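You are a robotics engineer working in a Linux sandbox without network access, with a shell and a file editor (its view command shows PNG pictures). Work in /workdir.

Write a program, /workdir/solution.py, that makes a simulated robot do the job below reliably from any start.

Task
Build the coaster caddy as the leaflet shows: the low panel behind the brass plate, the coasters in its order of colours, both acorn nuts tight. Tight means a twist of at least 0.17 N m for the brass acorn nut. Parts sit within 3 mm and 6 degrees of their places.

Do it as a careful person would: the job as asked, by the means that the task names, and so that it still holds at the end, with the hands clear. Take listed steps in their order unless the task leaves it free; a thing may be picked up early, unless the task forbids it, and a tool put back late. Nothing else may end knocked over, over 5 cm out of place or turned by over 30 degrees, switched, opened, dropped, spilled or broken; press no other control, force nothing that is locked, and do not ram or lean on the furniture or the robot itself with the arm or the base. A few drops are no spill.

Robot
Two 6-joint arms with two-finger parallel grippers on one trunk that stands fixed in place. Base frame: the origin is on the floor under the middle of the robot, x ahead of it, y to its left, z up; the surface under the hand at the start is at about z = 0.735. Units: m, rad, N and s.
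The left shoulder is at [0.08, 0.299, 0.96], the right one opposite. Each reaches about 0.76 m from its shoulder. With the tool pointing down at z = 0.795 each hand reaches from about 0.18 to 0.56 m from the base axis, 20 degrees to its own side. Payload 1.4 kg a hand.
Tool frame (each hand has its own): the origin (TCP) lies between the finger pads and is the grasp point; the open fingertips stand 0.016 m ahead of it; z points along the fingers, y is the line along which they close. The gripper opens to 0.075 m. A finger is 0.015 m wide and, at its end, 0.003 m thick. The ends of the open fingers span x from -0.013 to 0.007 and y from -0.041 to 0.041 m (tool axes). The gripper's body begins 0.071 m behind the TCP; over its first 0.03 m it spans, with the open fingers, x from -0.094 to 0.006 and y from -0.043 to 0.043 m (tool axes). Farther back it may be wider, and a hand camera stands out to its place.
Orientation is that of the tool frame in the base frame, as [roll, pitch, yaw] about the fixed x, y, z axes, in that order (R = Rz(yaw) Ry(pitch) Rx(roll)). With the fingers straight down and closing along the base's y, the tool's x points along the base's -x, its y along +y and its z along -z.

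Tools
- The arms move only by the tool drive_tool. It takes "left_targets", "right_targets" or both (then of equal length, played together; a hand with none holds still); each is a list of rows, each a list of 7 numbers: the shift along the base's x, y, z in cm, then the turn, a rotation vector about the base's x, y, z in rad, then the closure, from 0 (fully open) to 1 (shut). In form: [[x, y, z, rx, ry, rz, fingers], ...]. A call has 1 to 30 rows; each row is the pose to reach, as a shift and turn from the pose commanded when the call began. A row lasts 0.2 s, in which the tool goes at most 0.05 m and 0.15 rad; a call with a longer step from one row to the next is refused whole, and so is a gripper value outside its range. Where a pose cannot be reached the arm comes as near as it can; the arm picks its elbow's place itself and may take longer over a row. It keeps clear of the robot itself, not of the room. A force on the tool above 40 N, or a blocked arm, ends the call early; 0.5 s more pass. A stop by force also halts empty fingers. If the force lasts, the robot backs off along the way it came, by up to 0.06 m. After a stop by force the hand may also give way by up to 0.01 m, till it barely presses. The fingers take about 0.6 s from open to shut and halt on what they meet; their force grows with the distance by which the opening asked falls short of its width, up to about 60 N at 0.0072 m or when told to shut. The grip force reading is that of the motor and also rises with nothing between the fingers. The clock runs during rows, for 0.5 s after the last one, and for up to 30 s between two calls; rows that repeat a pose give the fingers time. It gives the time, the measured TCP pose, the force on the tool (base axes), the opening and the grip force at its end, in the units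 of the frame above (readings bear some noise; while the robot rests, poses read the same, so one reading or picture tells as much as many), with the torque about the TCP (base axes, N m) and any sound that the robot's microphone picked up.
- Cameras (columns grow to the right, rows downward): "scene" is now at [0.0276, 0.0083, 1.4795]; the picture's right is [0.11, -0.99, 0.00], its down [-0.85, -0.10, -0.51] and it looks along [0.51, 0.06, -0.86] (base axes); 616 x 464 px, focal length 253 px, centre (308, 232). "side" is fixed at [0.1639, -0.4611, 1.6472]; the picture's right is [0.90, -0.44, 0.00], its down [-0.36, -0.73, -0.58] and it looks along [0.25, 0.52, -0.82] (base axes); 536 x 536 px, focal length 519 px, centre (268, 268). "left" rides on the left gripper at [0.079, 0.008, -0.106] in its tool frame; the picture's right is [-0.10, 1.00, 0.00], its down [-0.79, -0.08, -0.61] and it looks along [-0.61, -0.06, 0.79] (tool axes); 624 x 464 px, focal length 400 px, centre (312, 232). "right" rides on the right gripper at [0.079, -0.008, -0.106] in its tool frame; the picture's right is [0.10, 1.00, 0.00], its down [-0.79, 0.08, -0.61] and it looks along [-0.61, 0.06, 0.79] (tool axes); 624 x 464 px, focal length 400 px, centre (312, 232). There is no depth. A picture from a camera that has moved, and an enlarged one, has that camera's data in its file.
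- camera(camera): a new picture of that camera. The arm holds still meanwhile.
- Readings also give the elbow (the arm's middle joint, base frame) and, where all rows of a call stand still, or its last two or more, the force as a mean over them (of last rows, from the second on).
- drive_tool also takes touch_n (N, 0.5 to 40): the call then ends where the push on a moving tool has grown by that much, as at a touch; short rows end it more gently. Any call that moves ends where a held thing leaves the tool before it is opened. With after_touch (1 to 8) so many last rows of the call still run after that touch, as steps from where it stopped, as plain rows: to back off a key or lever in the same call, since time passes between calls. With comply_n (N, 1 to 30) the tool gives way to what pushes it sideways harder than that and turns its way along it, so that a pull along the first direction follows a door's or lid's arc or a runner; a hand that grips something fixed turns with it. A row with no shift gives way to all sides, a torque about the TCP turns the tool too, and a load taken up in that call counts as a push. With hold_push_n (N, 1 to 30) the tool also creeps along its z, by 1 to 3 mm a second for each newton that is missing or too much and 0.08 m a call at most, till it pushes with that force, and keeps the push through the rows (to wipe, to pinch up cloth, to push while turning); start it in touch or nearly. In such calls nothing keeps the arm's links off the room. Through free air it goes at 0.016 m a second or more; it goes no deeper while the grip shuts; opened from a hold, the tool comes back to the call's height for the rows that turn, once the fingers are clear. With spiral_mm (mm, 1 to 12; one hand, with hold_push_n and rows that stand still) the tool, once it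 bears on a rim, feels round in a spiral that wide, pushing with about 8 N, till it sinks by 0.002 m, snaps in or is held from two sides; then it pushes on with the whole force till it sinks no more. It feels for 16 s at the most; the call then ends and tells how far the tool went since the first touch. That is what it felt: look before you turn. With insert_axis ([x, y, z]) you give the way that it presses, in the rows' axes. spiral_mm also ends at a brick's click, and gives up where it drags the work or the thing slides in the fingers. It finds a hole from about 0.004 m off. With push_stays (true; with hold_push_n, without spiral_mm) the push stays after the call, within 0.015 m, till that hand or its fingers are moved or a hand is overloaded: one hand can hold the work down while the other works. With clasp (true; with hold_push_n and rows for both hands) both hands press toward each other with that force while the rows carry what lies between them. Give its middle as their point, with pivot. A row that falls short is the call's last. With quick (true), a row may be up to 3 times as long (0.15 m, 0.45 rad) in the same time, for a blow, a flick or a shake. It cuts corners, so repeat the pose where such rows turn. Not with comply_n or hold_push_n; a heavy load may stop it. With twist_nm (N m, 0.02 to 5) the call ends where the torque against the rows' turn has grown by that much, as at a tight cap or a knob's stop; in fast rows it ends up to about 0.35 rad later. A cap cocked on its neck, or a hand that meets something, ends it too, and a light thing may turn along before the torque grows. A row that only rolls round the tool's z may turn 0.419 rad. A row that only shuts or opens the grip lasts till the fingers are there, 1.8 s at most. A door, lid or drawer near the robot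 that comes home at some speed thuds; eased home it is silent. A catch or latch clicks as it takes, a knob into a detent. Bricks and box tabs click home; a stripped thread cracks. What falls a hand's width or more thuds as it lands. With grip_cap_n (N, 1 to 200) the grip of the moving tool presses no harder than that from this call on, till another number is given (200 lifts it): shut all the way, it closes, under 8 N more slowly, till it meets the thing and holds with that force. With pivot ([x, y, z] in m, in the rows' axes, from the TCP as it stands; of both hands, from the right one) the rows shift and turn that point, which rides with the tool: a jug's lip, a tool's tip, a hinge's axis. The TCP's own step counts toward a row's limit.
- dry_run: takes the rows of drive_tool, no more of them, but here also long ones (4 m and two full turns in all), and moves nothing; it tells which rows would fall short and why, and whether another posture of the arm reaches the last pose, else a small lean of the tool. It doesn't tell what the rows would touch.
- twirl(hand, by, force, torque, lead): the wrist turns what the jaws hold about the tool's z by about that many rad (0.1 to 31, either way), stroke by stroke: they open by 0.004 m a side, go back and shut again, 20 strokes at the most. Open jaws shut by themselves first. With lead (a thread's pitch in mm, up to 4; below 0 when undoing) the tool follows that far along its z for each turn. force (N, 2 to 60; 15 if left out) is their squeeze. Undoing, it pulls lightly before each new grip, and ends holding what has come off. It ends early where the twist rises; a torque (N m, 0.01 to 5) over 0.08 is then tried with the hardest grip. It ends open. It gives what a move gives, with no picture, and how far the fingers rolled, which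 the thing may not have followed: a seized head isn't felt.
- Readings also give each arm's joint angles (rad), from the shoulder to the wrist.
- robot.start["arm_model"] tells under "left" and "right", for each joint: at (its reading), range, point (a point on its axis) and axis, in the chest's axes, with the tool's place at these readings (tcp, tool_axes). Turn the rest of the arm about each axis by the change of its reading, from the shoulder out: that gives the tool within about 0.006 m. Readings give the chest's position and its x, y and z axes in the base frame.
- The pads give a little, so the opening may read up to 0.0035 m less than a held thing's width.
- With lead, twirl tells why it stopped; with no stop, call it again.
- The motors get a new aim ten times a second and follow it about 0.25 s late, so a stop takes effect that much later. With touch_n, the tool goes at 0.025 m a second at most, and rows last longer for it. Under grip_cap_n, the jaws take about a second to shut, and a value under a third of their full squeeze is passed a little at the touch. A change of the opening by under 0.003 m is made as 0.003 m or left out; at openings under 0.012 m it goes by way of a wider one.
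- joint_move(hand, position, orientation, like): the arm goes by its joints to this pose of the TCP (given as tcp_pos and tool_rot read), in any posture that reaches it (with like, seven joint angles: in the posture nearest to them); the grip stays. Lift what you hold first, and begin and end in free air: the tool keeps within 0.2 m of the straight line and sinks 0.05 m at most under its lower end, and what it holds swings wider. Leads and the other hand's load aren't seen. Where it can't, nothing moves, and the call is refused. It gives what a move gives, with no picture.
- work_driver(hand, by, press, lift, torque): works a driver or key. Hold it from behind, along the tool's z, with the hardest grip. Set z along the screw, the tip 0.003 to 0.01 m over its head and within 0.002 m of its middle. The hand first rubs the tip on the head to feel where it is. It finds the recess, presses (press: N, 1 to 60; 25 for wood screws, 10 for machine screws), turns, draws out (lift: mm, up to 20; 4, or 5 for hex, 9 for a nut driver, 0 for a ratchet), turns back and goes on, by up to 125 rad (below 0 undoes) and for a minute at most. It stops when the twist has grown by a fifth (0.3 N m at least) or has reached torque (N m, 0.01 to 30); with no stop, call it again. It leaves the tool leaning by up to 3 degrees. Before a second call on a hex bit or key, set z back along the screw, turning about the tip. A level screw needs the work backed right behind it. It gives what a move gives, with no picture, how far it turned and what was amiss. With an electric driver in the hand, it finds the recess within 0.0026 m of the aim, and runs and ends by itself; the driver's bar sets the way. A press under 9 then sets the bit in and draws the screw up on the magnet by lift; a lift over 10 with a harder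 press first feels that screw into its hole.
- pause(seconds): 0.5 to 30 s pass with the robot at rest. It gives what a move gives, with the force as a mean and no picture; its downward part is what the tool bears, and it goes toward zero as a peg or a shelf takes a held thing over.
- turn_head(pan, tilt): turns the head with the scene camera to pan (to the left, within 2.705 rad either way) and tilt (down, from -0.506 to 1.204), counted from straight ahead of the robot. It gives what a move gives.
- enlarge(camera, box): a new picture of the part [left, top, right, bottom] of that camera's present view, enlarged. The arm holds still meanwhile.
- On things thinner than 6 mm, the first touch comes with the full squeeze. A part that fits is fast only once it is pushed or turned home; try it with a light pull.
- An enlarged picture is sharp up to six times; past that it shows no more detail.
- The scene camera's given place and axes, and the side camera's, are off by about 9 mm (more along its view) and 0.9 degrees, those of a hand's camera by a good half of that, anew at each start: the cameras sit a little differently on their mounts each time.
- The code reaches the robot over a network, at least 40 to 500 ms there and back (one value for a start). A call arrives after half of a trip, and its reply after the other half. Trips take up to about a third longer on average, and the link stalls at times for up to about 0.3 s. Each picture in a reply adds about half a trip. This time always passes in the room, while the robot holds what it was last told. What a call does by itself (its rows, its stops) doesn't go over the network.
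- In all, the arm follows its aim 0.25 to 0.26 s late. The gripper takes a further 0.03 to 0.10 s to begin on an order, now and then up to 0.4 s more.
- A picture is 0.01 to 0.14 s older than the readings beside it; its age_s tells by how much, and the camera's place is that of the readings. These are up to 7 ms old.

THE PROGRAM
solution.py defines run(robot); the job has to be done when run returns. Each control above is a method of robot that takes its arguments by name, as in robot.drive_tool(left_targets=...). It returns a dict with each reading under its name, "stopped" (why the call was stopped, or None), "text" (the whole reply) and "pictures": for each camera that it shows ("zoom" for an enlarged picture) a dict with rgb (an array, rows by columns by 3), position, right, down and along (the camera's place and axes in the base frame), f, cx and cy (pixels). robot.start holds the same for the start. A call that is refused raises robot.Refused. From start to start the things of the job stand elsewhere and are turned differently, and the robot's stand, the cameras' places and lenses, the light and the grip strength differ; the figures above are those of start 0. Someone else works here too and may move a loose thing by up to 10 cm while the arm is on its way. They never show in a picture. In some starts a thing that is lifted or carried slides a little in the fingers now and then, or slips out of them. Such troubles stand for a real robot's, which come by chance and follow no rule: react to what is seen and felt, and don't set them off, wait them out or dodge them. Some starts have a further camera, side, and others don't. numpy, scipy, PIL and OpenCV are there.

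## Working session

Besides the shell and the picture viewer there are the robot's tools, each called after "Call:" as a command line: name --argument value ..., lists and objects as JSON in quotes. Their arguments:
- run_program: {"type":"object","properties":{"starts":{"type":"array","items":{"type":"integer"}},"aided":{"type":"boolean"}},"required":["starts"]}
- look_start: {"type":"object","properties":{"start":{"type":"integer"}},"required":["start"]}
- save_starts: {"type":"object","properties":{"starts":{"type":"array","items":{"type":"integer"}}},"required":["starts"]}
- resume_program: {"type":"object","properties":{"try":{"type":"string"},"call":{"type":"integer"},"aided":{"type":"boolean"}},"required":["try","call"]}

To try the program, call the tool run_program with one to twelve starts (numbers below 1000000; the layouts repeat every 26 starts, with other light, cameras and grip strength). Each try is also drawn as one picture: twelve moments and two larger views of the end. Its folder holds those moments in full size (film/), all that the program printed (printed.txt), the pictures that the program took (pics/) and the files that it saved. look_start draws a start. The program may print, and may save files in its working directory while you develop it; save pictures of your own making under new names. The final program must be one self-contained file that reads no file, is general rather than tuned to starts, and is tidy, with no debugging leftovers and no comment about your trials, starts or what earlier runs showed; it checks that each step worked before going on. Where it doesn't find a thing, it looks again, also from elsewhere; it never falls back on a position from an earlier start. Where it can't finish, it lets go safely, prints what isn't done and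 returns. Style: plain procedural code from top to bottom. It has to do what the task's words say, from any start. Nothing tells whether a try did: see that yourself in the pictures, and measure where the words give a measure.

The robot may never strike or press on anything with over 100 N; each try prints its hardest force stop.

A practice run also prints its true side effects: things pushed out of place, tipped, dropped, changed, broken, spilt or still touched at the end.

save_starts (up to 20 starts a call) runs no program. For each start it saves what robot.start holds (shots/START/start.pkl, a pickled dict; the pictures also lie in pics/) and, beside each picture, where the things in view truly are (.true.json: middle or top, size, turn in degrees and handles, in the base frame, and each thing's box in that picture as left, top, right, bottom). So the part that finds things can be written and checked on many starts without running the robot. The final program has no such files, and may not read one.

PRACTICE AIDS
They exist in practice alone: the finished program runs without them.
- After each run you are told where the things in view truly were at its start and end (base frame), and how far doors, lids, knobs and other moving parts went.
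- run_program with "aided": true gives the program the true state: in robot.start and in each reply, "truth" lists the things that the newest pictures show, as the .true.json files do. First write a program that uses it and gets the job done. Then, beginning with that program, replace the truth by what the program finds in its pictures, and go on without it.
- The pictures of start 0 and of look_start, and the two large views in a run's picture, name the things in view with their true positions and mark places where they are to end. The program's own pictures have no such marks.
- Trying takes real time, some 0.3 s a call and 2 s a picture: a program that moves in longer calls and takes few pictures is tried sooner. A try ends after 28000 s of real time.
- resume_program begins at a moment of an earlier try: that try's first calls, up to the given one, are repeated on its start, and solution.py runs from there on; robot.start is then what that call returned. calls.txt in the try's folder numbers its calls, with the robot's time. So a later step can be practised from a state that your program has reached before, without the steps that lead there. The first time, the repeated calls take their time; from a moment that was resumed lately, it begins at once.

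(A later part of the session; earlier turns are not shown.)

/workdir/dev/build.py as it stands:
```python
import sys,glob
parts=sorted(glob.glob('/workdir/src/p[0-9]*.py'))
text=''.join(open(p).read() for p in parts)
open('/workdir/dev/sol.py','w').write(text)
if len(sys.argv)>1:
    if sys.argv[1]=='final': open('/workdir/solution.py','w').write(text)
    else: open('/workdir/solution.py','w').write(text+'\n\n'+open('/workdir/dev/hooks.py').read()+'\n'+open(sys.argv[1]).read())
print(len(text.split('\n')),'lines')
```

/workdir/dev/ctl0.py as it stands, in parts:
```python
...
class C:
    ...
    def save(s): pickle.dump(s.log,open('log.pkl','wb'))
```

```bash
cd /workdir; cat src/p7_handling.py; cat dev/hooks.py; cat dev/e0.py; cat dev/e13.py; cat dev/e14.py
```

```text
# ---------------------------------------------------------------- taking and placing

SLIDES = grid_steps(span(13.5, 1.5), [0], np.arange(-13.5, 37, 1.5), pitch=span(20, 2))  # z is downward
TAPS = [(0, 0), (0, 0), (0, 0.6), (0, -0.6), (0.7, 0), (-0.7, 0), (0.7, 0.9), (-0.7, -0.9), (0.7, -0.9), (-0.7, 0.9)]


def set_opening(cell, arm, opening, **options):
    """Opens or shuts the fingers, with the arm eased where it stands."""
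    arm.opening = opening
    drive(cell, arm, [arm.read] * 3, **options)


def hand_for(arm, T):
    """The hand's pose at which its load is at T."""
    return T @ inverse(arm.grip.pose @ arm.load.pose)


def rise(cell, arm, height):
    """Lifts the hand by height, or by as much of it as the arm can."""
    for share in np.linspace(1, 0.1, 10):
        T = raised(arm.hand.pose, share * height)
        joints = joints_for(arm, T)
        if joints is not None and joint_room(joints) > min(0.04, joint_room(arm.joints)):
            return straight(cell, arm, T, speed=12, rest=0)
    return False


def swing(cell, arm, axis, grip, angle, sink=0, **options):
    """Turns the hand about an upright axis, starting from the pose grip in that axis' frame."""
    path = reachable(arm, (axis @ upright(z=-sink * min(1, 10 * share), yaw=angle * share) @ grip
                           for share in eased(2 + int(abs(angle) / 5))))
    return drive(cell, arm, [as_read(arm, joints) for joints in path], **options)


def holds(arm, way):
    return way.width - 3.5 < arm.gap < way.width + 1.5


def approach(cell, arm, thing, grip, way):
    """Brings the open fingers around a thing, checking from above that it is there."""
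    park(cell, other_arm(cell, arm))
    if room_to_things(arm_spheres(arm, arm.joints, hand_spheres(opening_for(way))), obstacles(cell)) < 8:
        rise(cell, arm, 40)
    height, planned, arm.opening = hover_height(thing, grip), place_of(thing) @ grip, opening_for(way)
    if not (travel(cell, arm, above(planned, height)) and look_at(cell, [arm], thing)):
        return False
    T = place_of(thing) @ grip
    if angle_between(planned, T) > 17:
        return False
    for level in (height - 10, 0):
        straight(cell, arm, above(T, level))
    if 1.2 < apart(arm.hand.pose, T) < 5:
        straight(cell, arm, T)
    if apart(arm.hand.pose, T) < 3.5:
        return True
    straight(cell, arm, above(arm.hand.pose, height))
    return False


def take(cell, thing, plan):
    """Grips a thing and lifts it. Tells whether the hand has it."""
    arm = plan.arm
    put(thing, plan.start, thing.parent)
    if not approach(cell, arm, thing, plan.grip, plan.way):
        return False
    if plan.way.sink:
        straight(cell, arm, raised(place_of(thing) @ plan.grip, -plan.way.sink), touching=True)
    arm.grip.pose = motion(between(arm.hand.pose, place_of(thing) @ plan.grip) * ALONG_PADS)
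    set_opening(cell, arm, 0, grip_cap_n=200)
    if not holds(arm, plan.way):
        set_opening(cell, arm, opening_for(plan.way))
        straight(cell, arm, above(arm.hand.pose, hover_height(thing, plan.grip)))
        return False
    arm.load, arm.way, arm.origin = thing, plan.way, place_of(thing)
    thing.parent, thing.pose = arm.grip, inverse(plan.grip)
    rise(cell, arm, 120)
    return True


def let_go(cell, arm, parent):
    """Opens the fingers and draws the hand up from what it held; back first, if a finger is under it."""
    thing, height = arm.load, hover_height(arm.load, inverse(arm.grip.pose @ arm.load.pose))
    put(thing, place_of(thing), parent)
    arm.load = None
    set_opening(cell, arm, opening_for(arm.way) - 2)
    if abs(arm.hand.pose[2, 1]) > 0.9:
        straight(cell, arm, arm.hand.pose @ pose((0, 0, -30)))
    rise(cell, arm, height + 15)


def seat_of(cell, thing, seat):
    """Where a part has to go now: panels follow the grooves of the ends, all else the base."""
    T = place_of(cell.things["base"]) @ seat
    if not thing.name.endswith("panel"):
        return T
    right, left = [apply(inverse(T) @ place_of(cell.things[name]), np.array([s * seat[0, 3], 3.4, SHOULDER]))
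                   for name, s in (("right end", 1), ("left end", -1))]
    return T @ upright((left + right)[0] / 2, 0, 0, -np.degrees(np.arctan((left - right)[0] / (left - right)[1])))


def off_seat(cell, thing, seat):
    """How far a part's middle is from its place in a seat, whichever way round it may sit. It can't lie deeper."""
    seat, middle = seat_of(cell, thing, seat), pose((0, 0, thing.shape.high[2] / 2))
    T = raised(place_of(thing), max(0, between(place_of(thing), seat)[2]))
    return min(apart(seat @ upright(yaw=turn) @ middle, T @ middle, 25)
               for turn in (range(0, 360, 2) if is_nut(thing) else handling(thing.name).turns))


def look_at_load(cell, arms, goal):
    """Measures how the first arm's load stands to its goal, finding it again if it has slid."""
    thing, grip = arms[0].load, arms[0].grip
    views = pictures(cell, arms, np.r_[extent(thing)[::2], extent(thing, goal)])
    ends = [(cell.things[name], IN_PLACE) for name in ("right end", "left end") if thing.name.endswith("panel")]
    grip.pose = motion(between(np.eye(4), grip.pose) * ALONG_PADS)
    found = refine(cell, views, [(grip, IN_HAND), *ends])
    down = unit(-place_of(grip)[2, :3] * (1, 0, 1))
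    slides = np.c_[SLIDES[:, :3] @ [np.cross((0, 1, 0), down), (0, 1, 0), down], SLIDES[:, 3:]]
    if snap(cell, views, grip, slides, AFTER_SLIDE, found):
        found = refine(cell, views, [(grip, IN_HAND), *ends])
    return found


def held_back(arm, T, distance):
    """The pose T, moved level by distance against the way in which the hand leans."""
    return pose(distance * unit(arm.hand.pose[:3, 0] * (1, 1, 0))) @ T


def lower(cell, arm, edge, levels, bite):
    """Lowers the load level by level past an edge on which it may come to stand. Tells whether it got by."""
    for level in levels:
        straight(cell, arm, hand_for(arm, raised(edge, level)), speed=3, touching=level < 0)
        depth = -between(edge, place_of(arm.load))[2]
        if depth > bite or level < 0 and depth < 2:
            break
    return depth > bite


def enter(cell, arms, seat, plan):
    """Lines the load up and taps it into its opening, lifting it clear again where it doesn't go in.

    A rod has a second edge to get by: the step under its thread.
    """
    arm, thing, way = arms[0], arms[0].load, plan.way
    for tap in TAPS:
        mouth = raised(seat_of(cell, thing, seat), way.mouth) @ upright(*tap)
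        if not straight(cell, arm, hand_for(arm, raised(mouth, 7))):
            return False
        look_at_load(cell, arms, mouth)
        mouth = raised(seat_of(cell, thing, seat), way.mouth) @ upright(*tap)
        step = held_back(arm, raised(mouth, ROD_STEP - ROD_TOP), way.back / 3)
        if lower(cell, arm, mouth, (2.5, -5.5, -9), way.bite):
            if not way.on_rod or lower(cell, arm, step, (3, -5.5, -12), 7.5):
                return True
        rise(cell, arm, between(place_of(thing), mouth)[2] + 4)
    return False


def slide_in(cell, arms, seat, plan):
    """Slides the load down its guide, backing off and looking where it binds. Tells whether it got there."""
    arm, thing, way, binds, end = arms[0], arms[0].load, plan.way, 0, plan.drop + 1.5
    stations = [h for h in (110, 80, 45, 18) if end + 8 < h < way.mouth - 12] + [end] * 3
    while stations and binds < 4:
        back = way.short + way.back * (1 + binds / 2) * np.clip((stations[0] - 20) / 80, 0, 1)
        goal = held_back(arm, raised(seat_of(cell, thing, seat), stations[0]), back)
        straight(cell, arm, hand_for(arm, goal), speed=6, touching=True, grip_cap_n=way.squeeze)
        miss = between(goal, place_of(thing))
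        if miss[2] > (4 if stations[0] == end else 8):
            straight(cell, arm, hand_for(arm, raised(goal, miss[2] + 5)))
            look_at_load(cell, arms, goal)
            binds += 1
            continue
        arm.command = arm.read
        if stations.pop(0) == 18:
            look_at_load(cell, arms, goal)
        elif len(stations) < 3 and np.hypot(*miss[:2]) < 0.9 and miss[2] < 1.5:
            return True
    return not stations


def start_thread(cell, arms, seat, plan):
    """Turns a nut that has gone over its rod into the thread."""
    arm, axis = arms[0], seat_of(cell, arms[0].load, seat)
    swing(cell, arm, axis, inverse(axis) @ arm.hand.pose, plan.way.twist, 1.5, touching=True, twist_nm=0.2)
    return True


def insert(cell, thing, plan, seat):
    """Carries the load to its seat and lets it go there. Tells whether it went in."""
    arm, way, base = plan.arm, plan.way, cell.things["base"]
    mouth = raised(seat_of(cell, thing, seat), way.mouth)
    if not travel(cell, arm, hand_for(arm, pose(way.entry) @ raised(mouth, 5))):
        return False
    poses = [hand_for(arm, raised(mouth, height) @ upright(yaw=way.twist * share))
             for height, share in ((5, 0), (-way.mouth / 2, 0.5), (plan.drop - way.mouth, 1))]
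    arms = watch(cell, arm, poses, mouth[:3, 3])
    found = look_at_load(cell, arms, mouth)
    if not (check_base(cell, found) and is_seen(found, [thing])):
        return False
    finish = start_thread if way.twist else slide_in
    if not (enter(cell, arms, seat, plan) and finish(cell, arms, seat, plan)):
        set_opening(cell, arm, 0, grip_cap_n=200)
        rise(cell, arm, between(place_of(thing), raised(mouth, way.entry[2] + 5))[2])
        return False
    step = between(seat_of(cell, thing, seat), place_of(thing))
    let_go(cell, arm, base)
    put(thing, seat_of(cell, thing, seat) @ motion(step * (1, 1, 0, 0, 0, not way.twist)), base)
    if not is_seen(refine(cell, pictures(cell, arms, extent(thing)), [(thing, way.play)]), [thing]):
        find(cell, thing, seat)
    return True


def set_down(cell, arm, spots):
    """Stands the load on the first of the spots that the hand can get to. Tells whether there was one."""
    thing, things = arm.load, obstacles(cell)
    of_hand = hand_spheres(opening_for(arm.way))
    park(cell, other_arm(cell, arm))
    for spot in spots:
        joints = joints_for(arm, hand_for(arm, raised(spot, 3)))
        if (joints is not None and grip_room(arm, joints, of_hand, things) > 1
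                and travel(cell, arm, hand_for(arm, raised(spot, 50)))):
            straight(cell, arm, hand_for(arm, raised(spot, 25)))
            look_at_load(cell, [arm], spot)
            for level, speed in ((18, 8), (3, 5), (-2, 3)):
                straight(cell, arm, hand_for(arm, raised(spot, level)), speed, touching=level < 0)
                T = place_of(thing)
                if T[2, 3] > spot[2, 3] + level + 5:
                    break
            if T[2, 3] < spot[2, 3] + 3:
                let_go(cell, arm, None)
                thing.pose = spot @ motion(between(spot, T) * (1, 1, 0, 0, 0, 1))
                return True
            rise(cell, arm, 50)
    return False


def put_aside(cell, arm):
    """Stands the load back in its holder, or else anywhere on the mat where there is room, or as it was found."""
    thing = arm.load
    spots = [upright(x, y, 0, yaw) for x, y in itertools.product((-108, -40, 50, 115), (20, -40, 80, -310, -130, 130))
             for yaw in round(heading(place_of(thing)) / 90) * 90 + np.array([0, 45, -45, 90, -90, 180])]
    free = room_around(cell, thing, apply(thing.home, thing.shape.middle), cell.things["board"]) > 3
    homes = [thing.home @ upright(yaw=turn) for turn in (0, 180) if free and not is_nut(thing)]
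    homes.sort(key=lambda home: apart(home, place_of(thing), 1000))
    return set_down(cell, arm, homes + clear_spots(cell, thing, spots + [arm.origin]))


def move_part(cell, thing, plan):
    """Carries out a plan. Tells whether it is afterwards known where and how the part stands."""
    arm, seat = plan.arm, inverse(place_of(cell.things["base"])) @ plan.goal
    taken = take(cell, thing, plan)
    if taken and not plan.way.mouth:
        set_down(cell, arm, [plan.goal])
    elif taken and not insert(cell, thing, plan, seat):
        insert(cell, thing, plan, seat)
    if arm.load:
        if not put_aside(cell, arm):
            raise Unfinished(f"the {thing.name} could neither be fitted nor put down")
        find(cell, cell.things["base"])
    return taken and (not is_loose(thing) or look_at(cell, [arm], thing))


def fit_part(cell, thing, seat):
    """Brings a part to its seat, finding it again and trying anew after each mishap."""
    failed = []
    for attempt in range(16):
        plan = plan_part(cell, thing, place_of(cell.things["base"]) @ seat, failed)
        if plan is None:
            raise Unfinished(f"no hand can take the {thing.name} to its place")
        try:
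            if not move_part(cell, thing, plan):
                find(cell, thing, seat if thing.parent else None)
        except Slipped:
            plan.arm.load, thing.dropped = None, True
            put(thing, plan.start, None)
            rise(cell, plan.arm, 60)
            find(cell, thing, seat)
        if off_seat(cell, thing, seat) < (2.6 if attempt < 2 else 3):
            return
        failed.append(plan)
    raise Unfinished(f"the {thing.name} did not go into its place")
# ---- development hooks
import pickle as _pk, os as _os, time as _time, sys as _sys, traceback as _tb
np.set_printoptions(precision=2, suppress=True, linewidth=200)
class _Proxy:
    def __init__(s, robot):
        s.r=robot; s.start=robot.start; s.Refused=robot.Refused; s.n=0; s.f=open('trace.txt','w'); s.t=0; s.log=[]; s.t0=_time.time(); s.real={}
    def __getattr__(s, name):
        fn=getattr(s.r,name)
        def call(**kw):
            s.n+=1;t=_time.time()
            try: r=fn(**kw)
            except Exception as e:
                note(s.n,name,'REFUSED',e); raise
            a=s.real.setdefault(name,[0,0]);a[0]+=1;a[1]+=_time.time()-t
            s.t=r.get('time',s.t)
            txt=[x for x in r['text'].split('\n') if not x.startswith(('left_','right_','chest','head','time')) and 'joints allow' not in x]
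            opt={k:v for k,v in kw.items() if not k.endswith('targets')}
            rows=''.join(k[0]+str(len(v)) for k,v in kw.items() if k.endswith('targets'))
            h='left' if 'left_targets' in kw else 'right'
            ex='' if 'time' not in r else f"F{r[h+'_wrist_force']} Mz{r[h+'_ft_torque'][2]} gap {1000*r[h+'_finger_gap']:.1f} {r[h+'_finger_force']}"
            if name not in('camera','enlarge'): s.f.write(f"  #{s.n} t{s.t} {name if name!='drive_tool' else ''}{rows} {opt or ''} {ex} {r['stopped'] or ''} {txt or ''}\n")
            s.log.append((s.n,name,kw,{k:v for k,v in r.items() if k not in('pictures','text')}))
            return r
        return call
_P=None
def note(*a):
    _P.f.write(f'[{_P.n}] '+' '.join(str(x) for x in a)+'\n'); _P.f.flush()
def say(*a):
    print(*a); note(*a)
def deg(d): return np.asarray(d)*np.repeat([1,180/np.pi],3)
def save_state(cell,tag):
    r=cell.robot; cell.robot=None
    _pk.dump(cell,open(f'state_{_P.n:04d}_{tag.replace(" ","_")}.pkl','wb')); cell.robot=r
def load_state(robot,fn):
    cell=_pk.load(open(fn,'rb')); cell.robot=robot; _P.n=int(_os.path.basename(fn).split('_')[1]); return cell
def _overlay(view,things,used=None,z=1):
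    used=used or [t for t in things if len(t.shape.middle)]
    e=expected_edges(view,things,used)
    im=cv2.resize((255*(view.image/255.)**.7).astype(np.uint8),None,fx=z,fy=z,interpolation=cv2.INTER_CUBIC)
    if not len(e.point): return im
    off,w=find_edges(view,e,np.full(len(e.point),3.))
    f=lambda p:tuple(int(x) for x in ((p+.5)*z-.5)*16)
    for i in np.flatnonzero(~e.line):
        col=(255,0,0) if w[i]==0 else ((0,255,0) if abs(off[i])<.8 else (255,255,0))
        cv2.line(im,f(e.pixel[i]-e.along[i]*.4),f(e.pixel[i]+e.along[i]*.4),col,1,cv2.LINE_AA,4)
    return im
def _begin(robot):
    global _P
    _P=_Proxy(robot); return _P
def _end():
    note('real',round(_time.time()-_P.t0),{k:(v[0],round(v[1])) for k,v in _P.real.items()},'cpu',round(_time.process_time()))
    _pk.dump(_P.log,open('log.pkl','wb')); _P.f.flush()
def _desc(p):
    if not p: return 'NONE'
    g=p.grip;z=g[:3,2];y=g[:3,1]
    yaw=np.degrees(np.arctan2(-y[0],y[1]));pit=np.degrees(np.arctan2(z@[np.cos(np.radians(yaw)),np.sin(np.radians(yaw)),0],-z[2]))
    return f"{p.arm.name[0]} at {g[:3,3].round()} yaw {yaw:.0f} pitch {pit:.0f} goal {p.goal[:3,3].round()} {np.degrees(np.arctan2(p.goal[1,0],p.goal[0,0])):.0f} cost {p.cost:.2f} drop {p.drop}"
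_G=Record(seat=None,thing=None,cell=None)
def _rel(cell):
    if _G.thing is None or _G.seat is None: return ''
    return deg(between(seat_of(cell,_G.thing,_G.seat),place_of(_G.thing)))
def _wrap(name,show=None,before=None):
    fn=globals()[name]
    def w(*a,**k):
        if before: before(*a,**k)
        r=fn(*a,**k)
        if show: show(r,*a,**k)
        return r
    globals()[name]=w
def _show_refine(f,cell,views,loose=(),*a):
    names=['board','base']+[a.load.name for a in cell.arms if a.load]+[t.name for t,_ in loose if t.shape]
    note('look',' '.join(f"{k}:{f.count[k]}/{f.share[k]:.2f}" for k in names if k in f.count),'rel',_rel(cell),'base',deg(between(np.eye(4),cell.things['base'].pose))[[0,1,5]],*[f"grip {deg(between(np.eye(4),a.grip.pose))}" for a in cell.arms if a.load])
    ims=[_overlay(v,everything(cell),z=1.5) for v in views]
    h=max(i.shape[0] for i in ims)
    cv2.imwrite(f'o_{_P.n:04d}.jpg',np.hstack([np.pad(i,((0,h-i.shape[0]),(0,0),(0,0))) for i in ims])[...,::-1])
def _set_seat(cell,thing,plan,seat): _G.thing,_G.seat=thing,seat
def _no_seat(*a,**k): _G.thing=None
def _nut_seat(cell,nut): _G.thing,_G.seat=nut,raised(assembly()[nut.name],-THREAD_LENGTH)
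def _xy(t): return deg(between(np.eye(4),place_of(t)))
_wrap('refine',_show_refine)
_wrap('plan_part',lambda r,cell,thing,*a:note('PLAN',thing.name,_desc(r)))
_wrap('take',lambda r,cell,thing,plan:note('TAKE',thing.name,r),_no_seat)
_wrap('insert',lambda r,cell,thing,*a:note('INSERT',thing.name,r,_rel(cell)),_set_seat)
_wrap('enter',lambda r,*a:note('ENTER',r))
_wrap('lower',lambda r,cell,arm,edge,levels,bite:note('STEP' if bite>7 else 'MOUTH',arm.load.name,r))
_wrap('slide_in',lambda r,*a:r or note('SLIDE_IN failed'))
_wrap('put_aside',lambda r,*a:note('PUT_ASIDE',r))
_wrap('snap',lambda r,cell,views,frame,*a:r and note('SNAP',frame.name,deg(between(np.eye(4),frame.pose))))
_wrap('look_for',lambda r,cell,thing,*a:note('LOOK_FOR',thing.name,r,_xy(thing),getattr(thing.parent,'name',None)))
_wrap('fit_lie',lambda r,cell,views,nut:note('LIE',apply(nut.pose,NUT_MIDDLE),'tilt %.0f dir %.0f'%(tilt_of(nut.pose),np.degrees(np.arctan2(-nut.pose[1,2],-nut.pose[0,2]))),r.count[nut.name],round(r.share[nut.name],2)))
_wrap('plan_strokes',lambda r,*a:note('STROKES',r and (r.arm.name,r.pitch,r.middle,r.stroke)))
_wrap('watch',lambda r,*a:len(r)==2 or note('NO WATCHER'))
_wrap('wrench',lambda r,*a:note('WRENCH',r))
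_wrap('prepare',lambda r,cell:save_state(cell,'ready'))
_wrap('fit_part',lambda r,cell,thing,seat:(note('FITTED',thing.name,round(off_seat(cell,thing,seat),2)),save_state(cell,thing.name)))
_wrap('tighten',lambda r,cell,nut:(note('TIGHT',nut.name),save_state(cell,'tight '+nut.name)),_nut_seat)
_wrap('misplaced',lambda r,cell:note('MISPLACED',r),_no_seat)
_wrap('travel',lambda r,cell,arm,T:r or note('travel failed',arm.name,T[:3,3]))
_wrap('straight',lambda r,cell,arm,T,*a,**k:note('   ->',r if not r else '', 'rel' if arm.load and _G.thing else 'err',_rel(cell) if arm.load and _G.thing else deg(between(T,arm.hand.pose))))
_run=run
def run(robot):
    robot=_begin(robot)
    _pk.dump(robot.start,open('start.pkl','wb'))
    try: _run(robot)
    except Exception: say(_tb.format_exc())
    _end()
DROPS={'tall panel':(-108,45,6,-20),'low panel':(-112,30,6,-25)}
_wrap('look_at_load',lambda r,cell,arms,goal:note('LOAD',deg(between(np.eye(4),arms[0].grip.pose))))
_wrap('set_down',lambda r,*a:note('SET_DOWN',r))
_take=take
def take(cell,thing,plan):
    r=_take(cell,thing,plan);arm=plan.arm
    if r and plan.way.sink: refine(cell,pictures(cell,[arm],extent(arm.load)))
    if r and thing.name in DROPS:
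        x,y,z,turn=DROPS.pop(thing.name)
        for yaw in (0,180):
            T=upright(x,y,z)@motion(np.radians([0,0,0,0,turn,0]))@upright(yaw=yaw)
            if joints_for(arm,hand_for(arm,T)) is not None and travel(cell,arm,hand_for(arm,raised(T,40))): break
        else: note('NO DROP');return r
        straight(cell,arm,hand_for(arm,T))
        plan.start=upright(x,y,0,yaw)
        arm.load=None;set_opening(cell,arm,70);rise(cell,arm,100);set_opening(cell,arm,0)
        note('DROPPED',thing.name)
        raise Slipped
    return r
def run(robot):
    robot=_begin(robot)
    _pk.dump(robot.start,open('start.pkl','wb'))
    cell=load_state(robot,'/workdir/runs/022_start101/state_0125_left_end.pkl');seats=assembly()
    try:
        for name in ('tall panel','low panel'): fit_part(cell,cell.things[name],seats[name])
        for arm in cell.arms: park(cell,arm)
    except Unfinished as e:
        say(e);withdraw(cell)
    except Exception: say(_tb.format_exc())
    _end()
DROPS={'right nut':[(-115,-40,0,0,85),(-110,20,0,90,165)],'left nut':[(-115,-40,0,0,85),(-100,40,0,135,90)]}
_wrap('look_at_load',lambda r,cell,arms,goal:note('LOAD',deg(between(np.eye(4),arms[0].grip.pose))))
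_wrap('set_down',lambda r,*a:note('SET_DOWN',r))
def upset(cell,nut):
    way=handling(nut.name)
    for x,y,z,yaw,goal in DROPS[nut.name]:
        tilt,up=tilt_of(nut.pose),nut.pose[:3,2];plan=None
        for d in (range(0,360,45) if tilt<10 else [np.degrees(np.arctan2(-up[1],-up[0]))]):
            start=lying(nut,*apply(nut.pose,NUT_MIDDLE)[:2],d,tilt)
            grips=[(nut_grip(w,p+s*tilt),0) for w,s in((0,-1),(180,1)) for p in range(-40,51,10)]
            for yaws in ([yaw],[yaw+45,yaw-45],range(0,360,45)):
                plan=plan or plan_move(cell,nut,start,[lying(nut,x,y,w,goal) for w in yaws],way_of(way.width,grips,0,(0,0,50),way.play),[])
        note('UPSET',_desc(plan))
        if plan and take(cell,nut,plan):
            nut.dropped=True;set_down(cell,plan.arm,[plan.goal]);look_at(cell,[plan.arm],nut)
    nut.dropped=True;put(nut,nut.home@upright(z=100) if False else upright(-60,-150),None);find(cell,nut,assembly()[nut.name])
def run(robot):
    robot=_begin(robot)
    _pk.dump(robot.start,open('start.pkl','wb'))
    cell=load_state(robot,'/workdir/runs/022_start101/state_0392_handle.pkl');seats=assembly()
    try:
        for name in ('right nut','left nut'):
            upset(cell,cell.things[name]);fit_part(cell,cell.things[name],seats[name])
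        for arm in cell.arms: park(cell,arm)
    except Unfinished as e:
        say(e);withdraw(cell)
    except Exception: say(_tb.format_exc())
    _end()
```

```bash
cd /workdir/dev; ls ../runs | tail -5; head -30 ../runs/034*/trace.txt | cut -c1-260; cat e12.py; cat e9.py
```

```text
032_start119
032_start120
032_start121
033_start101
034_start101
[392] UPSET r at [ 7.  0. 17.] yaw -0 pitch -40 goal [-107.  -40.   12.] 0 cost 6.99 drop 0
  #393 t789.1 l23  F[0.8, -1.0, -0.3] Mz0.02 gap 74.7 0.1  
  #394 t796.1 r30  F[1.4, 0.4, 0.2] Mz0.01 gap 33.1 0.1  
  #395 t801.0 r21  F[-1.0, 1.5, 0.0] Mz0.04 gap 33.1 0.1  
[397] look board:176/0.81 base:0/0.00 right nut:39/0.51 rel  base [-0.46  0.5   0.12]
[397]    -> False err [ 6.22 -1.15 -8.88  0.31  0.18 -0.38]
[397]    -> False err [ 20.61  -1.15 -26.03   0.31   0.18  -0.38]
  #398 t804.1 r6  F[0.3, 0.0, -0.3] Mz0.02 gap 33.1 0.3  
[398]    ->  err [-1.27 -0.39  0.85 -0.07  0.02  0.32]
[398] TAKE right nut False
[398] UPSET NONE
  #399 t811.5 r30  F[1.4, 0.3, -0.4] Mz-0.01 gap 33.1 0.1  
  #400 t812.9 r3  F[0.2, 0.0, -0.4] Mz0.02 gap 33.1 0.1  
[401] look board:276/0.93 base:132/0.64 rel  base [-0.54  0.49  0.18]
[401] LIE [ -15.27 -309.95    8.5 ] tilt 0 dir 74 28 0.96
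[401] LOOK_FOR right nut True [ -15.27 -309.95    0.      0.     -0.     -0.03] None
[401] PLAN right nut r at [-5. -2. 19.] yaw 20 pitch 25 goal [ -0. -93. 153.] 0 cost 0.69 drop 0
  #402 t819.8 r17  F[-0.5, -0.2, 0.8] Mz-0.04 gap 33.1 0.1  
[404] look board:254/0.85 base:34/0.59 right nut:51/0.88 rel  base [-0.75  0.27  0.11]
[404] LIE [ -15.18 -310.04    8.46] tilt 0 dir -156 51 0.9
  #405 t824.1 r3  F[-1.3, 0.8, 0.6] Mz-0.02 gap 33.1 0.1  
[405]    ->  err [ 0.22 -0.34  0.99  0.19  0.02  0.06]
  #406 t825.6 r4  F[0.9, 0.5, 0.9] Mz0.0 gap 33.1 0.0  
[406]    ->  err [-0.29 -0.86 -0.82  0.05 -0.11  0.07]
  #407 t826.7 r2  F[0.0, -0.4, 1.0] Mz0.02 gap 33.1 0.0  
[407]    ->  err [-0.41  0.17 -0.36  0.02 -0.17 -0.02]
  #408 t828.2 r3 {'grip_cap_n': 200} F[0.1, -0.4, 1.8] Mz0.0 gap 23.5 52.0  
  #409 t831.0 r10  F[-0.9, -0.6, -0.9] Mz0.04 gap 23.5 52.6  
[409]    ->  err [ 0.84  1.15  1.06 -0.08  0.16 -0.02]
[409] TAKE right nut True
DROPS=[(38,-159,17,-14)]
_handling=handling
def handling(name):
    w=_handling(name)
    if DROPS and name=='left end': w.grips=[g for g in w.grips if g[0][2,3]>100]
    return w
_wrap('look_at_load',lambda r,cell,arms,goal:note('LOAD',deg(between(np.eye(4),arms[0].grip.pose))))
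_wrap('set_down',lambda r,*a:note('SET_DOWN',r))
_take=take
def take(cell,thing,plan):
    origin=place_of(thing)
    r=_take(cell,thing,plan);arm=plan.arm
    if r and plan.way.width>20: refine(cell,pictures(cell,[arm],extent(arm.load)))
    if r and DROPS and plan.way.width==16:
        x,y,z,turn=DROPS.pop(0)
        for yaw in (0,180):
            T=upright(x,y,z)@motion(np.radians([0,0,0,turn,0,0]))@upright(yaw=yaw)
            if joints_for(arm,hand_for(arm,T)) is not None and straight(cell,arm,hand_for(arm,raised(T,30))): break
        else: note('NO DROP');return r
        straight(cell,arm,hand_for(arm,T))
        arm.load=None;set_opening(cell,arm,36);rise(cell,arm,100);set_opening(cell,arm,0)
        note('DROPPED',thing.name)
        raise Slipped
    return r
def run(robot):
    robot=_begin(robot)
    _pk.dump(robot.start,open('start.pkl','wb'))
    cell=load_state(robot,'/workdir/runs/022_start101/state_0071_right_end.pkl');seats=assembly()
    try: fit_part(cell,cell.things['left end'],seats['left end'])
    except Unfinished as e:
        say(e);withdraw(cell)
    except Exception: say(_tb.format_exc())
    _end()
def run(robot):
    robot=_begin(robot);_P.n=84
    cell=_pk.load(open('/workdir/dev/l0085.pkl','rb'))[0]; cell.robot=robot
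    th=cell.things['left end'];seats=assembly()
    try:
        find(cell,th,seats[th.name])
        fit_part(cell,th,seats[th.name])
        fit_part(cell,cell.things['tall panel'],seats['tall panel'])
    except Exception: say(_tb.format_exc())
    _end()
```

```bash
cd /workdir/dev; export OMP_NUM_THREADS=1; time timeout 550 python3 ksim.py 91,58 0 | tail -30 | cut -c1-200
```

```text
== 91 stand [-497.2   35.2 -744. ] nuts [array([  -0.1, -316. ,   -0. ]), array([  50., -310.,   -0.])]
The right nut is down on the handle and took a twist of 0.34 N m.
The left nut is down on the handle and took a twist of 0.34 N m.
total 1140
== 58 stand [-486.1   41.7 -744. ] nuts [array([  31.8, -300. ,    0. ]), array([ -15.2, -310. ,   -0. ])]
The right nut is down on the handle and took a twist of 0.32 N m.
The left nut is down on the handle and took a twist of 0.40 N m.
total 1128
real	1m18.974s
user	1m16.698s
sys	0m0.190s
```

```bash
cd /workdir/dev; python3 build.py e13.py
```

```text
2019 lines
```

Call:
resume_program --try "022_start101" --call 125

```text
start 101: the program ran to its end; ended at 590 s after 131 calls; force stops 0; side effects: none; picture: runs/035_start101/film.png
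truly, at the start (base frame, m): walnut caddy end middle [0.53, -0.213, 0.806], turned 90.0 degrees; walnut caddy end middle [0.53, -0.283, 0.806], turned 90.0 degrees; tall leather panel middle [0.455, 0.202, 0.776], turned -90.0 degrees; low leather panel middle [0.4, 0.202, 0.762], turned -90.0 degrees; small burgundy coaster middle [0.54, 0.181, 0.789], turned -90.0 degrees; small green coaster middle [0.54, 0.292, 0.789], turned -90.0 degrees; small black coaster middle [0.54, 0.107, 0.789], turned -90.0 degrees; small black coaster middle [0.54, 0.218, 0.789], turned -90.0 degrees; small green coaster middle [0.54, 0.144, 0.789], turned -90.0 degrees; small burgundy coaster middle [0.54, 0.255, 0.789], turned -90.0 degrees; caddy handle middle [0.41, -0.253, 0.76], turned -90.0 degrees; brass acorn nut middle [0.485, -0.353, 0.754], turned -90.0 degrees; brass acorn nut middle [0.542, -0.343, 0.754], turned -127.0 degrees; caddy base middle [0.5, -0.043, 0.822], turned -90.0 degrees; caddy project board middle [0.5, -0.043, 0.752], turned -90.0 degrees; brass letter y type middle [0.57, 0.438, 0.754], turned 87.0 degrees
truly, at the end (base frame, m): walnut caddy end middle [0.499, 0.051, 0.816], turned -91.0 degrees; walnut caddy end middle [0.5, -0.136, 0.816], turned 90.0 degrees; tall leather panel middle [0.55, -0.043, 0.786], turned -90.0 degrees; low leather panel middle [0.449, -0.042, 0.772], turned -90.0 degrees; small burgundy coaster middle [0.54, 0.181, 0.789], turned -90.0 degrees; small green coaster middle [0.54, 0.292, 0.789], turned -90.0 degrees; small black coaster middle [0.54, 0.107, 0.789], turned -90.0 degrees; small black coaster middle [0.54, 0.218, 0.789], turned -90.0 degrees; small green coaster middle [0.54, 0.144, 0.789], turned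 -90.0 degrees; small burgundy coaster middle [0.54, 0.255, 0.789], turned -90.0 degrees; caddy handle middle [0.444, -0.239, 0.757], turned -59.0 degrees; brass acorn nut middle [0.485, -0.353, 0.754], turned -90.0 degrees; brass acorn nut middle [0.542, -0.343, 0.754], turned -126.0 degrees; brass letter y type middle [0.57, 0.438, 0.754], turned 87.0 degrees; brass letter h type middle [0.57, 0.378, 0.754], turned 0.0 degrees; brass star type middle [0.57, 0.497, 0.754], turned -86.0 degrees
```

```bash
cd /workdir/runs/035_start101; grep -v '^  #' trace.txt | grep -v -- '->' | cut -c1-190 | head -90; ls film
```

```text
[125] PLAN tall panel l at [ 0.  0. 44.] yaw -90 pitch 15 goal [-108.   50.    0.] 0 cost 1.50 drop 0
[129] look board:308/0.79 base:17/0.65 tall panel:139/0.82 rel  base [-0.36 -0.29  0.15]
[133] TAKE tall panel True
[138] DROPPED tall panel
[141] look board:318/0.81 base:266/0.88 rel  base [-0.29 -0.23  0.04]
[141] SNAP tall panel [-109.43  293.38   -0.31   -0.01   -4.58   -0.  ]
[141] SNAP tall panel [-109.47  272.61   -0.31   -0.01   -4.64    0.1 ]
[141] LOOK_FOR tall panel True [-113.85   44.75    5.18    0.13  -90.2     0.61] None
[141] PLAN tall panel l at [15.  3. 32.] yaw 53 pitch -90 goal [-51.  -0.  10.] -180 cost 3.30 drop 30
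[144] look board:23/0.96 base:103/0.87 tall panel:178/0.76 rel  base [-0.14 -0.32  0.06]
[150] TAKE tall panel True
[152] look board:41/0.80 base:190/0.90 tall panel:138/0.57 rel  base [-0.68 -0.81 -0.08] grip [ 0.28  0.   -2.08  0.    0.01  0.  ]
[158] look board:163/0.90 base:643/0.84 tall panel:228/0.72 right end:164/0.89 left end:98/0.71 rel [11.18  1.14 96.87 -0.76 -0.43 -1.31] base [-0.26 -0.18  0.09] grip [ 0.26 -0.02 -0.1   0.
[158] LOAD [ 0.26 -0.02 -0.1   0.08 -0.83  0.57]
[162] look board:189/0.85 base:555/0.84 tall panel:222/0.70 right end:180/0.87 left end:99/0.77 rel [ 0.46 -1.57 72.78  0.27 -0.13 -0.05] base [-0.28 -0.14  0.09] grip [ 0.4  -0.01  0.01  0.
[162] LOAD [ 0.4  -0.01  0.01  0.08 -0.88  0.5 ]
[164] MOUTH tall panel True
[164] ENTER True
[173] look board:149/0.84 base:411/0.76 tall panel:126/0.94 rel [ 0.42  0.5  -0.42 -0.01 -0.18  0.16] base [-0.33 -0.1   0.08]
[173] INSERT tall panel True [ 0.42  0.5  -0.42 -0.01 -0.18  0.16]
[173] PLAN tall panel r at [ 0.  0. 44.] yaw -90 pitch 45 goal [50. -0. 10.] -180 cost 1.18 drop 0
[178] look board:85/0.98 base:188/0.82 tall panel:81/0.89 rel  base [-0.26 -0.21  0.01]
[183] TAKE tall panel True
[188] look board:240/0.93 base:388/0.85 tall panel:135/0.89 right end:135/0.83 left end:163/0.87 rel [ 26.45  -1.24 169.77  -0.19   0.13  -0.05] base [-0.55 -0.35  0.05] grip [-2.75 -0.05  0
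[188] LOAD [-2.75 -0.05  0.08 -0.01  0.08 -0.04]
[192] look board:203/0.91 base:465/0.87 tall panel:130/0.92 right end:122/0.84 left end:184/0.75 rel [ 0.64  0.56 71.71  0.13 -0.09 -0.25] base [-0.55 -0.37  0.08] grip [-2.58  0.05 -0.02 -0
[192] LOAD [-2.58  0.05 -0.02 -0.01  0.02 -0.03]
[194] MOUTH tall panel True
[194] ENTER True
[199] look board:181/0.92 base:400/0.81 tall panel:87/0.87 right end:126/0.89 left end:143/0.80 rel [ 0.53 -0.69 16.45 -0.3  -0.23  0.17] base [-0.73 -0.27  0.14] grip [-2.57  0.02 -0.07 -0.
[199] LOAD [-2.57  0.02 -0.07 -0.1  -0.12  0.02]
[205] look board:244/0.91 base:626/0.81 tall panel:104/0.93 rel [-0.1  -1.14  0.09 -0.15 -0.06  0.13] base [-0.55 -0.27  0.09]
[205] INSERT tall panel True [-0.1  -1.14  0.09 -0.15 -0.06  0.13]
[205] FITTED tall panel 1.07
[205] PLAN low panel r at [ 0.  0. 33.] yaw 90 pitch 50 goal [-51.  -0.  10.] 0 cost 1.40 drop 0
[210] look board:222/0.77 base:0/0.00 low panel:100/0.79 rel  base [-0.55 -0.27  0.09]
[214] TAKE low panel True
[219] DROPPED low panel
[222] look board:307/0.84 base:272/0.74 rel  base [-0.6  -0.25  0.06]
[222] SNAP low panel [-50.49  -0.    28.88   0.23   0.02  -0.06]
[222] SNAP low panel [-126.73   30.08   -0.34   -0.14   -9.57   -0.18]
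[222] SNAP low panel [-54.02 273.44  -0.03  -0.05  -7.15   0.37]
[222] SNAP low panel [-53.71 257.04  -0.13  -0.16  -7.24   0.17]
[222] SNAP low panel [-53.61 236.05  -0.24   0.04  -7.13   0.32]
[222] LOOK_FOR low panel True [-116.46   29.      4.77   -0.21  -91.35   -0.1 ] None
[222] PLAN low panel l at [15.  3. 18.] yaw 53 pitch -90 goal [-51.  -0.  10.] -180 cost 3.75 drop 30
[226] look board:51/0.90 base:127/0.83 low panel:156/0.90 rel  base [-0.6  -0.34  0.  ]
[231] TAKE low panel True
[233] look board:20/0.75 base:256/0.79 low panel:113/0.62 rel  base [-0.65 -0.53 -0.04] grip [-0.1   0.   -2.36  0.   -0.28  0.  ]
[239] look board:161/0.93 base:733/0.71 low panel:197/0.54 right end:185/0.78 left end:105/0.72 rel [10.84  2.3  97.56 -0.04 -0.41 -1.01] base [-0.48 -0.15  0.06] grip [-0.97 -0.03 -0.86  0.
[239] LOAD [-0.97 -0.03 -0.86  0.08 -0.91  0.17]
[243] look board:213/0.84 base:686/0.68 low panel:182/0.59 right end:177/0.82 left end:116/0.75 rel [-0.55 -0.89 71.94  0.22  0.15  0.  ] base [-0.42 -0.1   0.05] grip [-1.13 -0.1  -0.7   0.
[243] LOAD [-1.13 -0.1  -0.7   0.12 -0.96  0.  ]
[245] MOUTH low panel True
[245] ENTER True
[253] look board:177/0.88 base:614/0.66 low panel:102/0.91 rel [ 0.39 -0.   -0.19 -0.03 -0.07  0.15] base [-0.47 -0.11  0.05]
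[253] INSERT low panel True [ 0.39 -0.   -0.19 -0.03 -0.07  0.15]
[253] FITTED low panel 0.36
[256] real 600 {'drive_tool': (85, 397), 'camera': (27, 34), 'enlarge': (19, 20)} cpu 148
00_270s.png
01_287s.png
02_304s.png
03_353s.png
04_373s.png
05_394s.png
06_437s.png
07_467s.png
08_496s.png
09_533s.png
10_562s.png
11_590s.png
```

View /workdir/runs/035_start101/film.png

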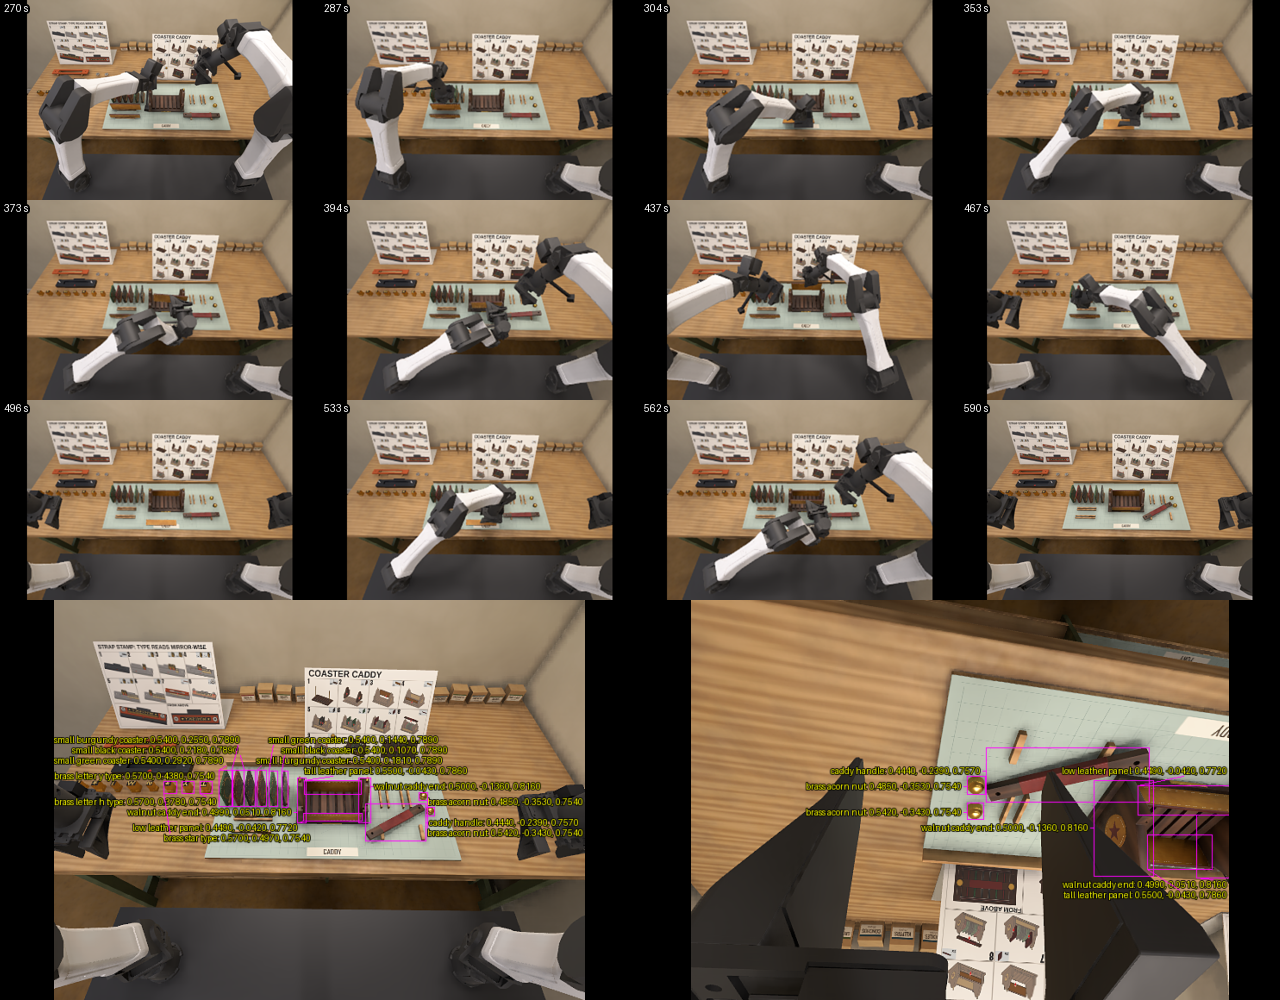

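```bash
cd /workdir/runs/035_start101; tail -32 trace.txt | cut -c1-200; ls pics | tail -12; tail -15 calls.txt | cut -c1-200
```

```text
[233] look board:20/0.75 base:256/0.79 low panel:113/0.62 rel  base [-0.65 -0.53 -0.04] grip [-0.1   0.   -2.36  0.   -0.28  0.  ]
  #234 t551.7 l30  F[0.9, -1.8, -2.1] Mz-0.02 gap 34.8 52.0  
  #235 t553.1 l3  F[0.1, -0.5, 0.4] Mz0.0 gap 34.8 51.8  
  #236 t557.2 r15  F[0.7, 0.2, 0.0] Mz-0.02 gap 74.7 0.1  
[239] look board:161/0.93 base:733/0.71 low panel:197/0.54 right end:185/0.78 left end:105/0.72 rel [10.84  2.3  97.56 -0.04 -0.41 -1.01] base [-0.48 -0.15  0.06] grip [-0.97 -0.03 -0.86  0.08 -0.91  
[239] LOAD [-0.97 -0.03 -0.86  0.08 -0.91  0.17]
  #240 t561.4 l5  F[-0.4, 1.6, 1.8] Mz-0.02 gap 34.8 52.6  
[240]    ->  rel [-0.27 -1.78 71.37 -0.04  0.12  0.11]
[243] look board:213/0.84 base:686/0.68 low panel:182/0.59 right end:177/0.82 left end:116/0.75 rel [-0.55 -0.89 71.94  0.22  0.15  0.  ] base [-0.42 -0.1   0.05] grip [-1.13 -0.1  -0.7   0.12 -0.96  
[243] LOAD [-1.13 -0.1  -0.7   0.12 -0.96  0.  ]
  #244 t565.2 l3  F[-0.7, 1.3, 0.0] Mz0.0 gap 34.8 51.3  
[244]    ->  rel [-0.79  0.68 68.94  0.18  0.15  0.04]
  #245 t566.8 l4  F[-0.1, 0.8, 0.4] Mz0.01 gap 34.8 51.2  
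[245]    ->  rel [-0.23 -0.31 59.14 -0.4   0.03  0.03]
[245] MOUTH low panel True
[245] ENTER True
  #246 t568.2 l4 {'grip_cap_n': 200} F[-0.3, 0.1, -0.3] Mz-0.02 gap 34.8 51.5  
[246]    ->  rel [-0.05 -0.51 44.56 -0.52  0.01  0.05]
  #247 t569.8 l4 {'grip_cap_n': 200} F[-1.3, 2.6, 3.2] Mz-0.07 gap 34.8 51.9  
[247]    ->  rel [-0.02 -0.05 32.12  0.74  0.11  0.17]
  #248 t571.2 l3  F[0.6, -0.3, -0.4] Mz-0.01 gap 42.8 0.1  
  #249 t573.0 l5  F[0.5, -1.0, -0.7] Mz-0.03 gap 42.9 0.1  
[249]    ->  err [ 0.48 -2.29  1.39 -0.03 -0.51  0.66]
  #250 t574.8 l6  F[0.2, 0.0, -0.1] Mz0.01 gap 42.9 0.1  
[250]    ->  err [ 0.54  0.   -0.09 -0.09  0.   -0.24]
[253] look board:177/0.88 base:614/0.66 low panel:102/0.91 rel [ 0.39 -0.   -0.19 -0.03 -0.07  0.15] base [-0.47 -0.11  0.05]
[253] INSERT low panel True [ 0.39 -0.   -0.19 -0.03 -0.07  0.15]
[253] FITTED low panel 0.36
  #254 t583.4 l30  F[2.3, -0.3, 1.0] Mz0.02 gap 42.9 0.0  
  #255 t586.7 l13  F[0.2, -0.5, -0.8] Mz-0.01 gap 42.9 0.0  
  #256 t590.3 r14  F[2.3, -0.4, -0.7] Mz-0.01 gap 74.7 0.0  
[256] real 600 {'drive_tool': (85, 397), 'camera': (27, 34), 'enlarge': (19, 20)} cpu 148
282_left.json
282_left.png
284_right.json
284_right.png
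285_zoom.json
285_zoom.png
293_left.json
293_left.png
294_right.json
294_right.png
295_zoom.json
295_zoom.png
242 561.9 s camera
243 562.2 s enlarge
244 565.2 s drive_tool
245 566.8 s drive_tool
246 568.2 s drive_tool
247 569.8 s drive_tool
248 571.2 s drive_tool
249 573.0 s drive_tool
250 574.8 s drive_tool
251 575.0 s camera
252 575.3 s camera
253 575.6 s enlarge
254 583.4 s drive_tool
255 586.7 s drive_tool
256 590.3 s drive_tool
```

```bash
cd /workdir/runs/035_start101; python3 -c "
from PIL import Image
a=Image.open('o_0253.jpg');b=Image.open('o_0243.jpg');print(a.size)
im=Image.new('RGB',(a.width,a.height*2));im.paste(b,(0,0));im.paste(a,(0,a.height));im=im.resize((im.width*2//3,im.height*2//3));im.save('/tmp/v.png')"
```

```text
(2796, 696)
```

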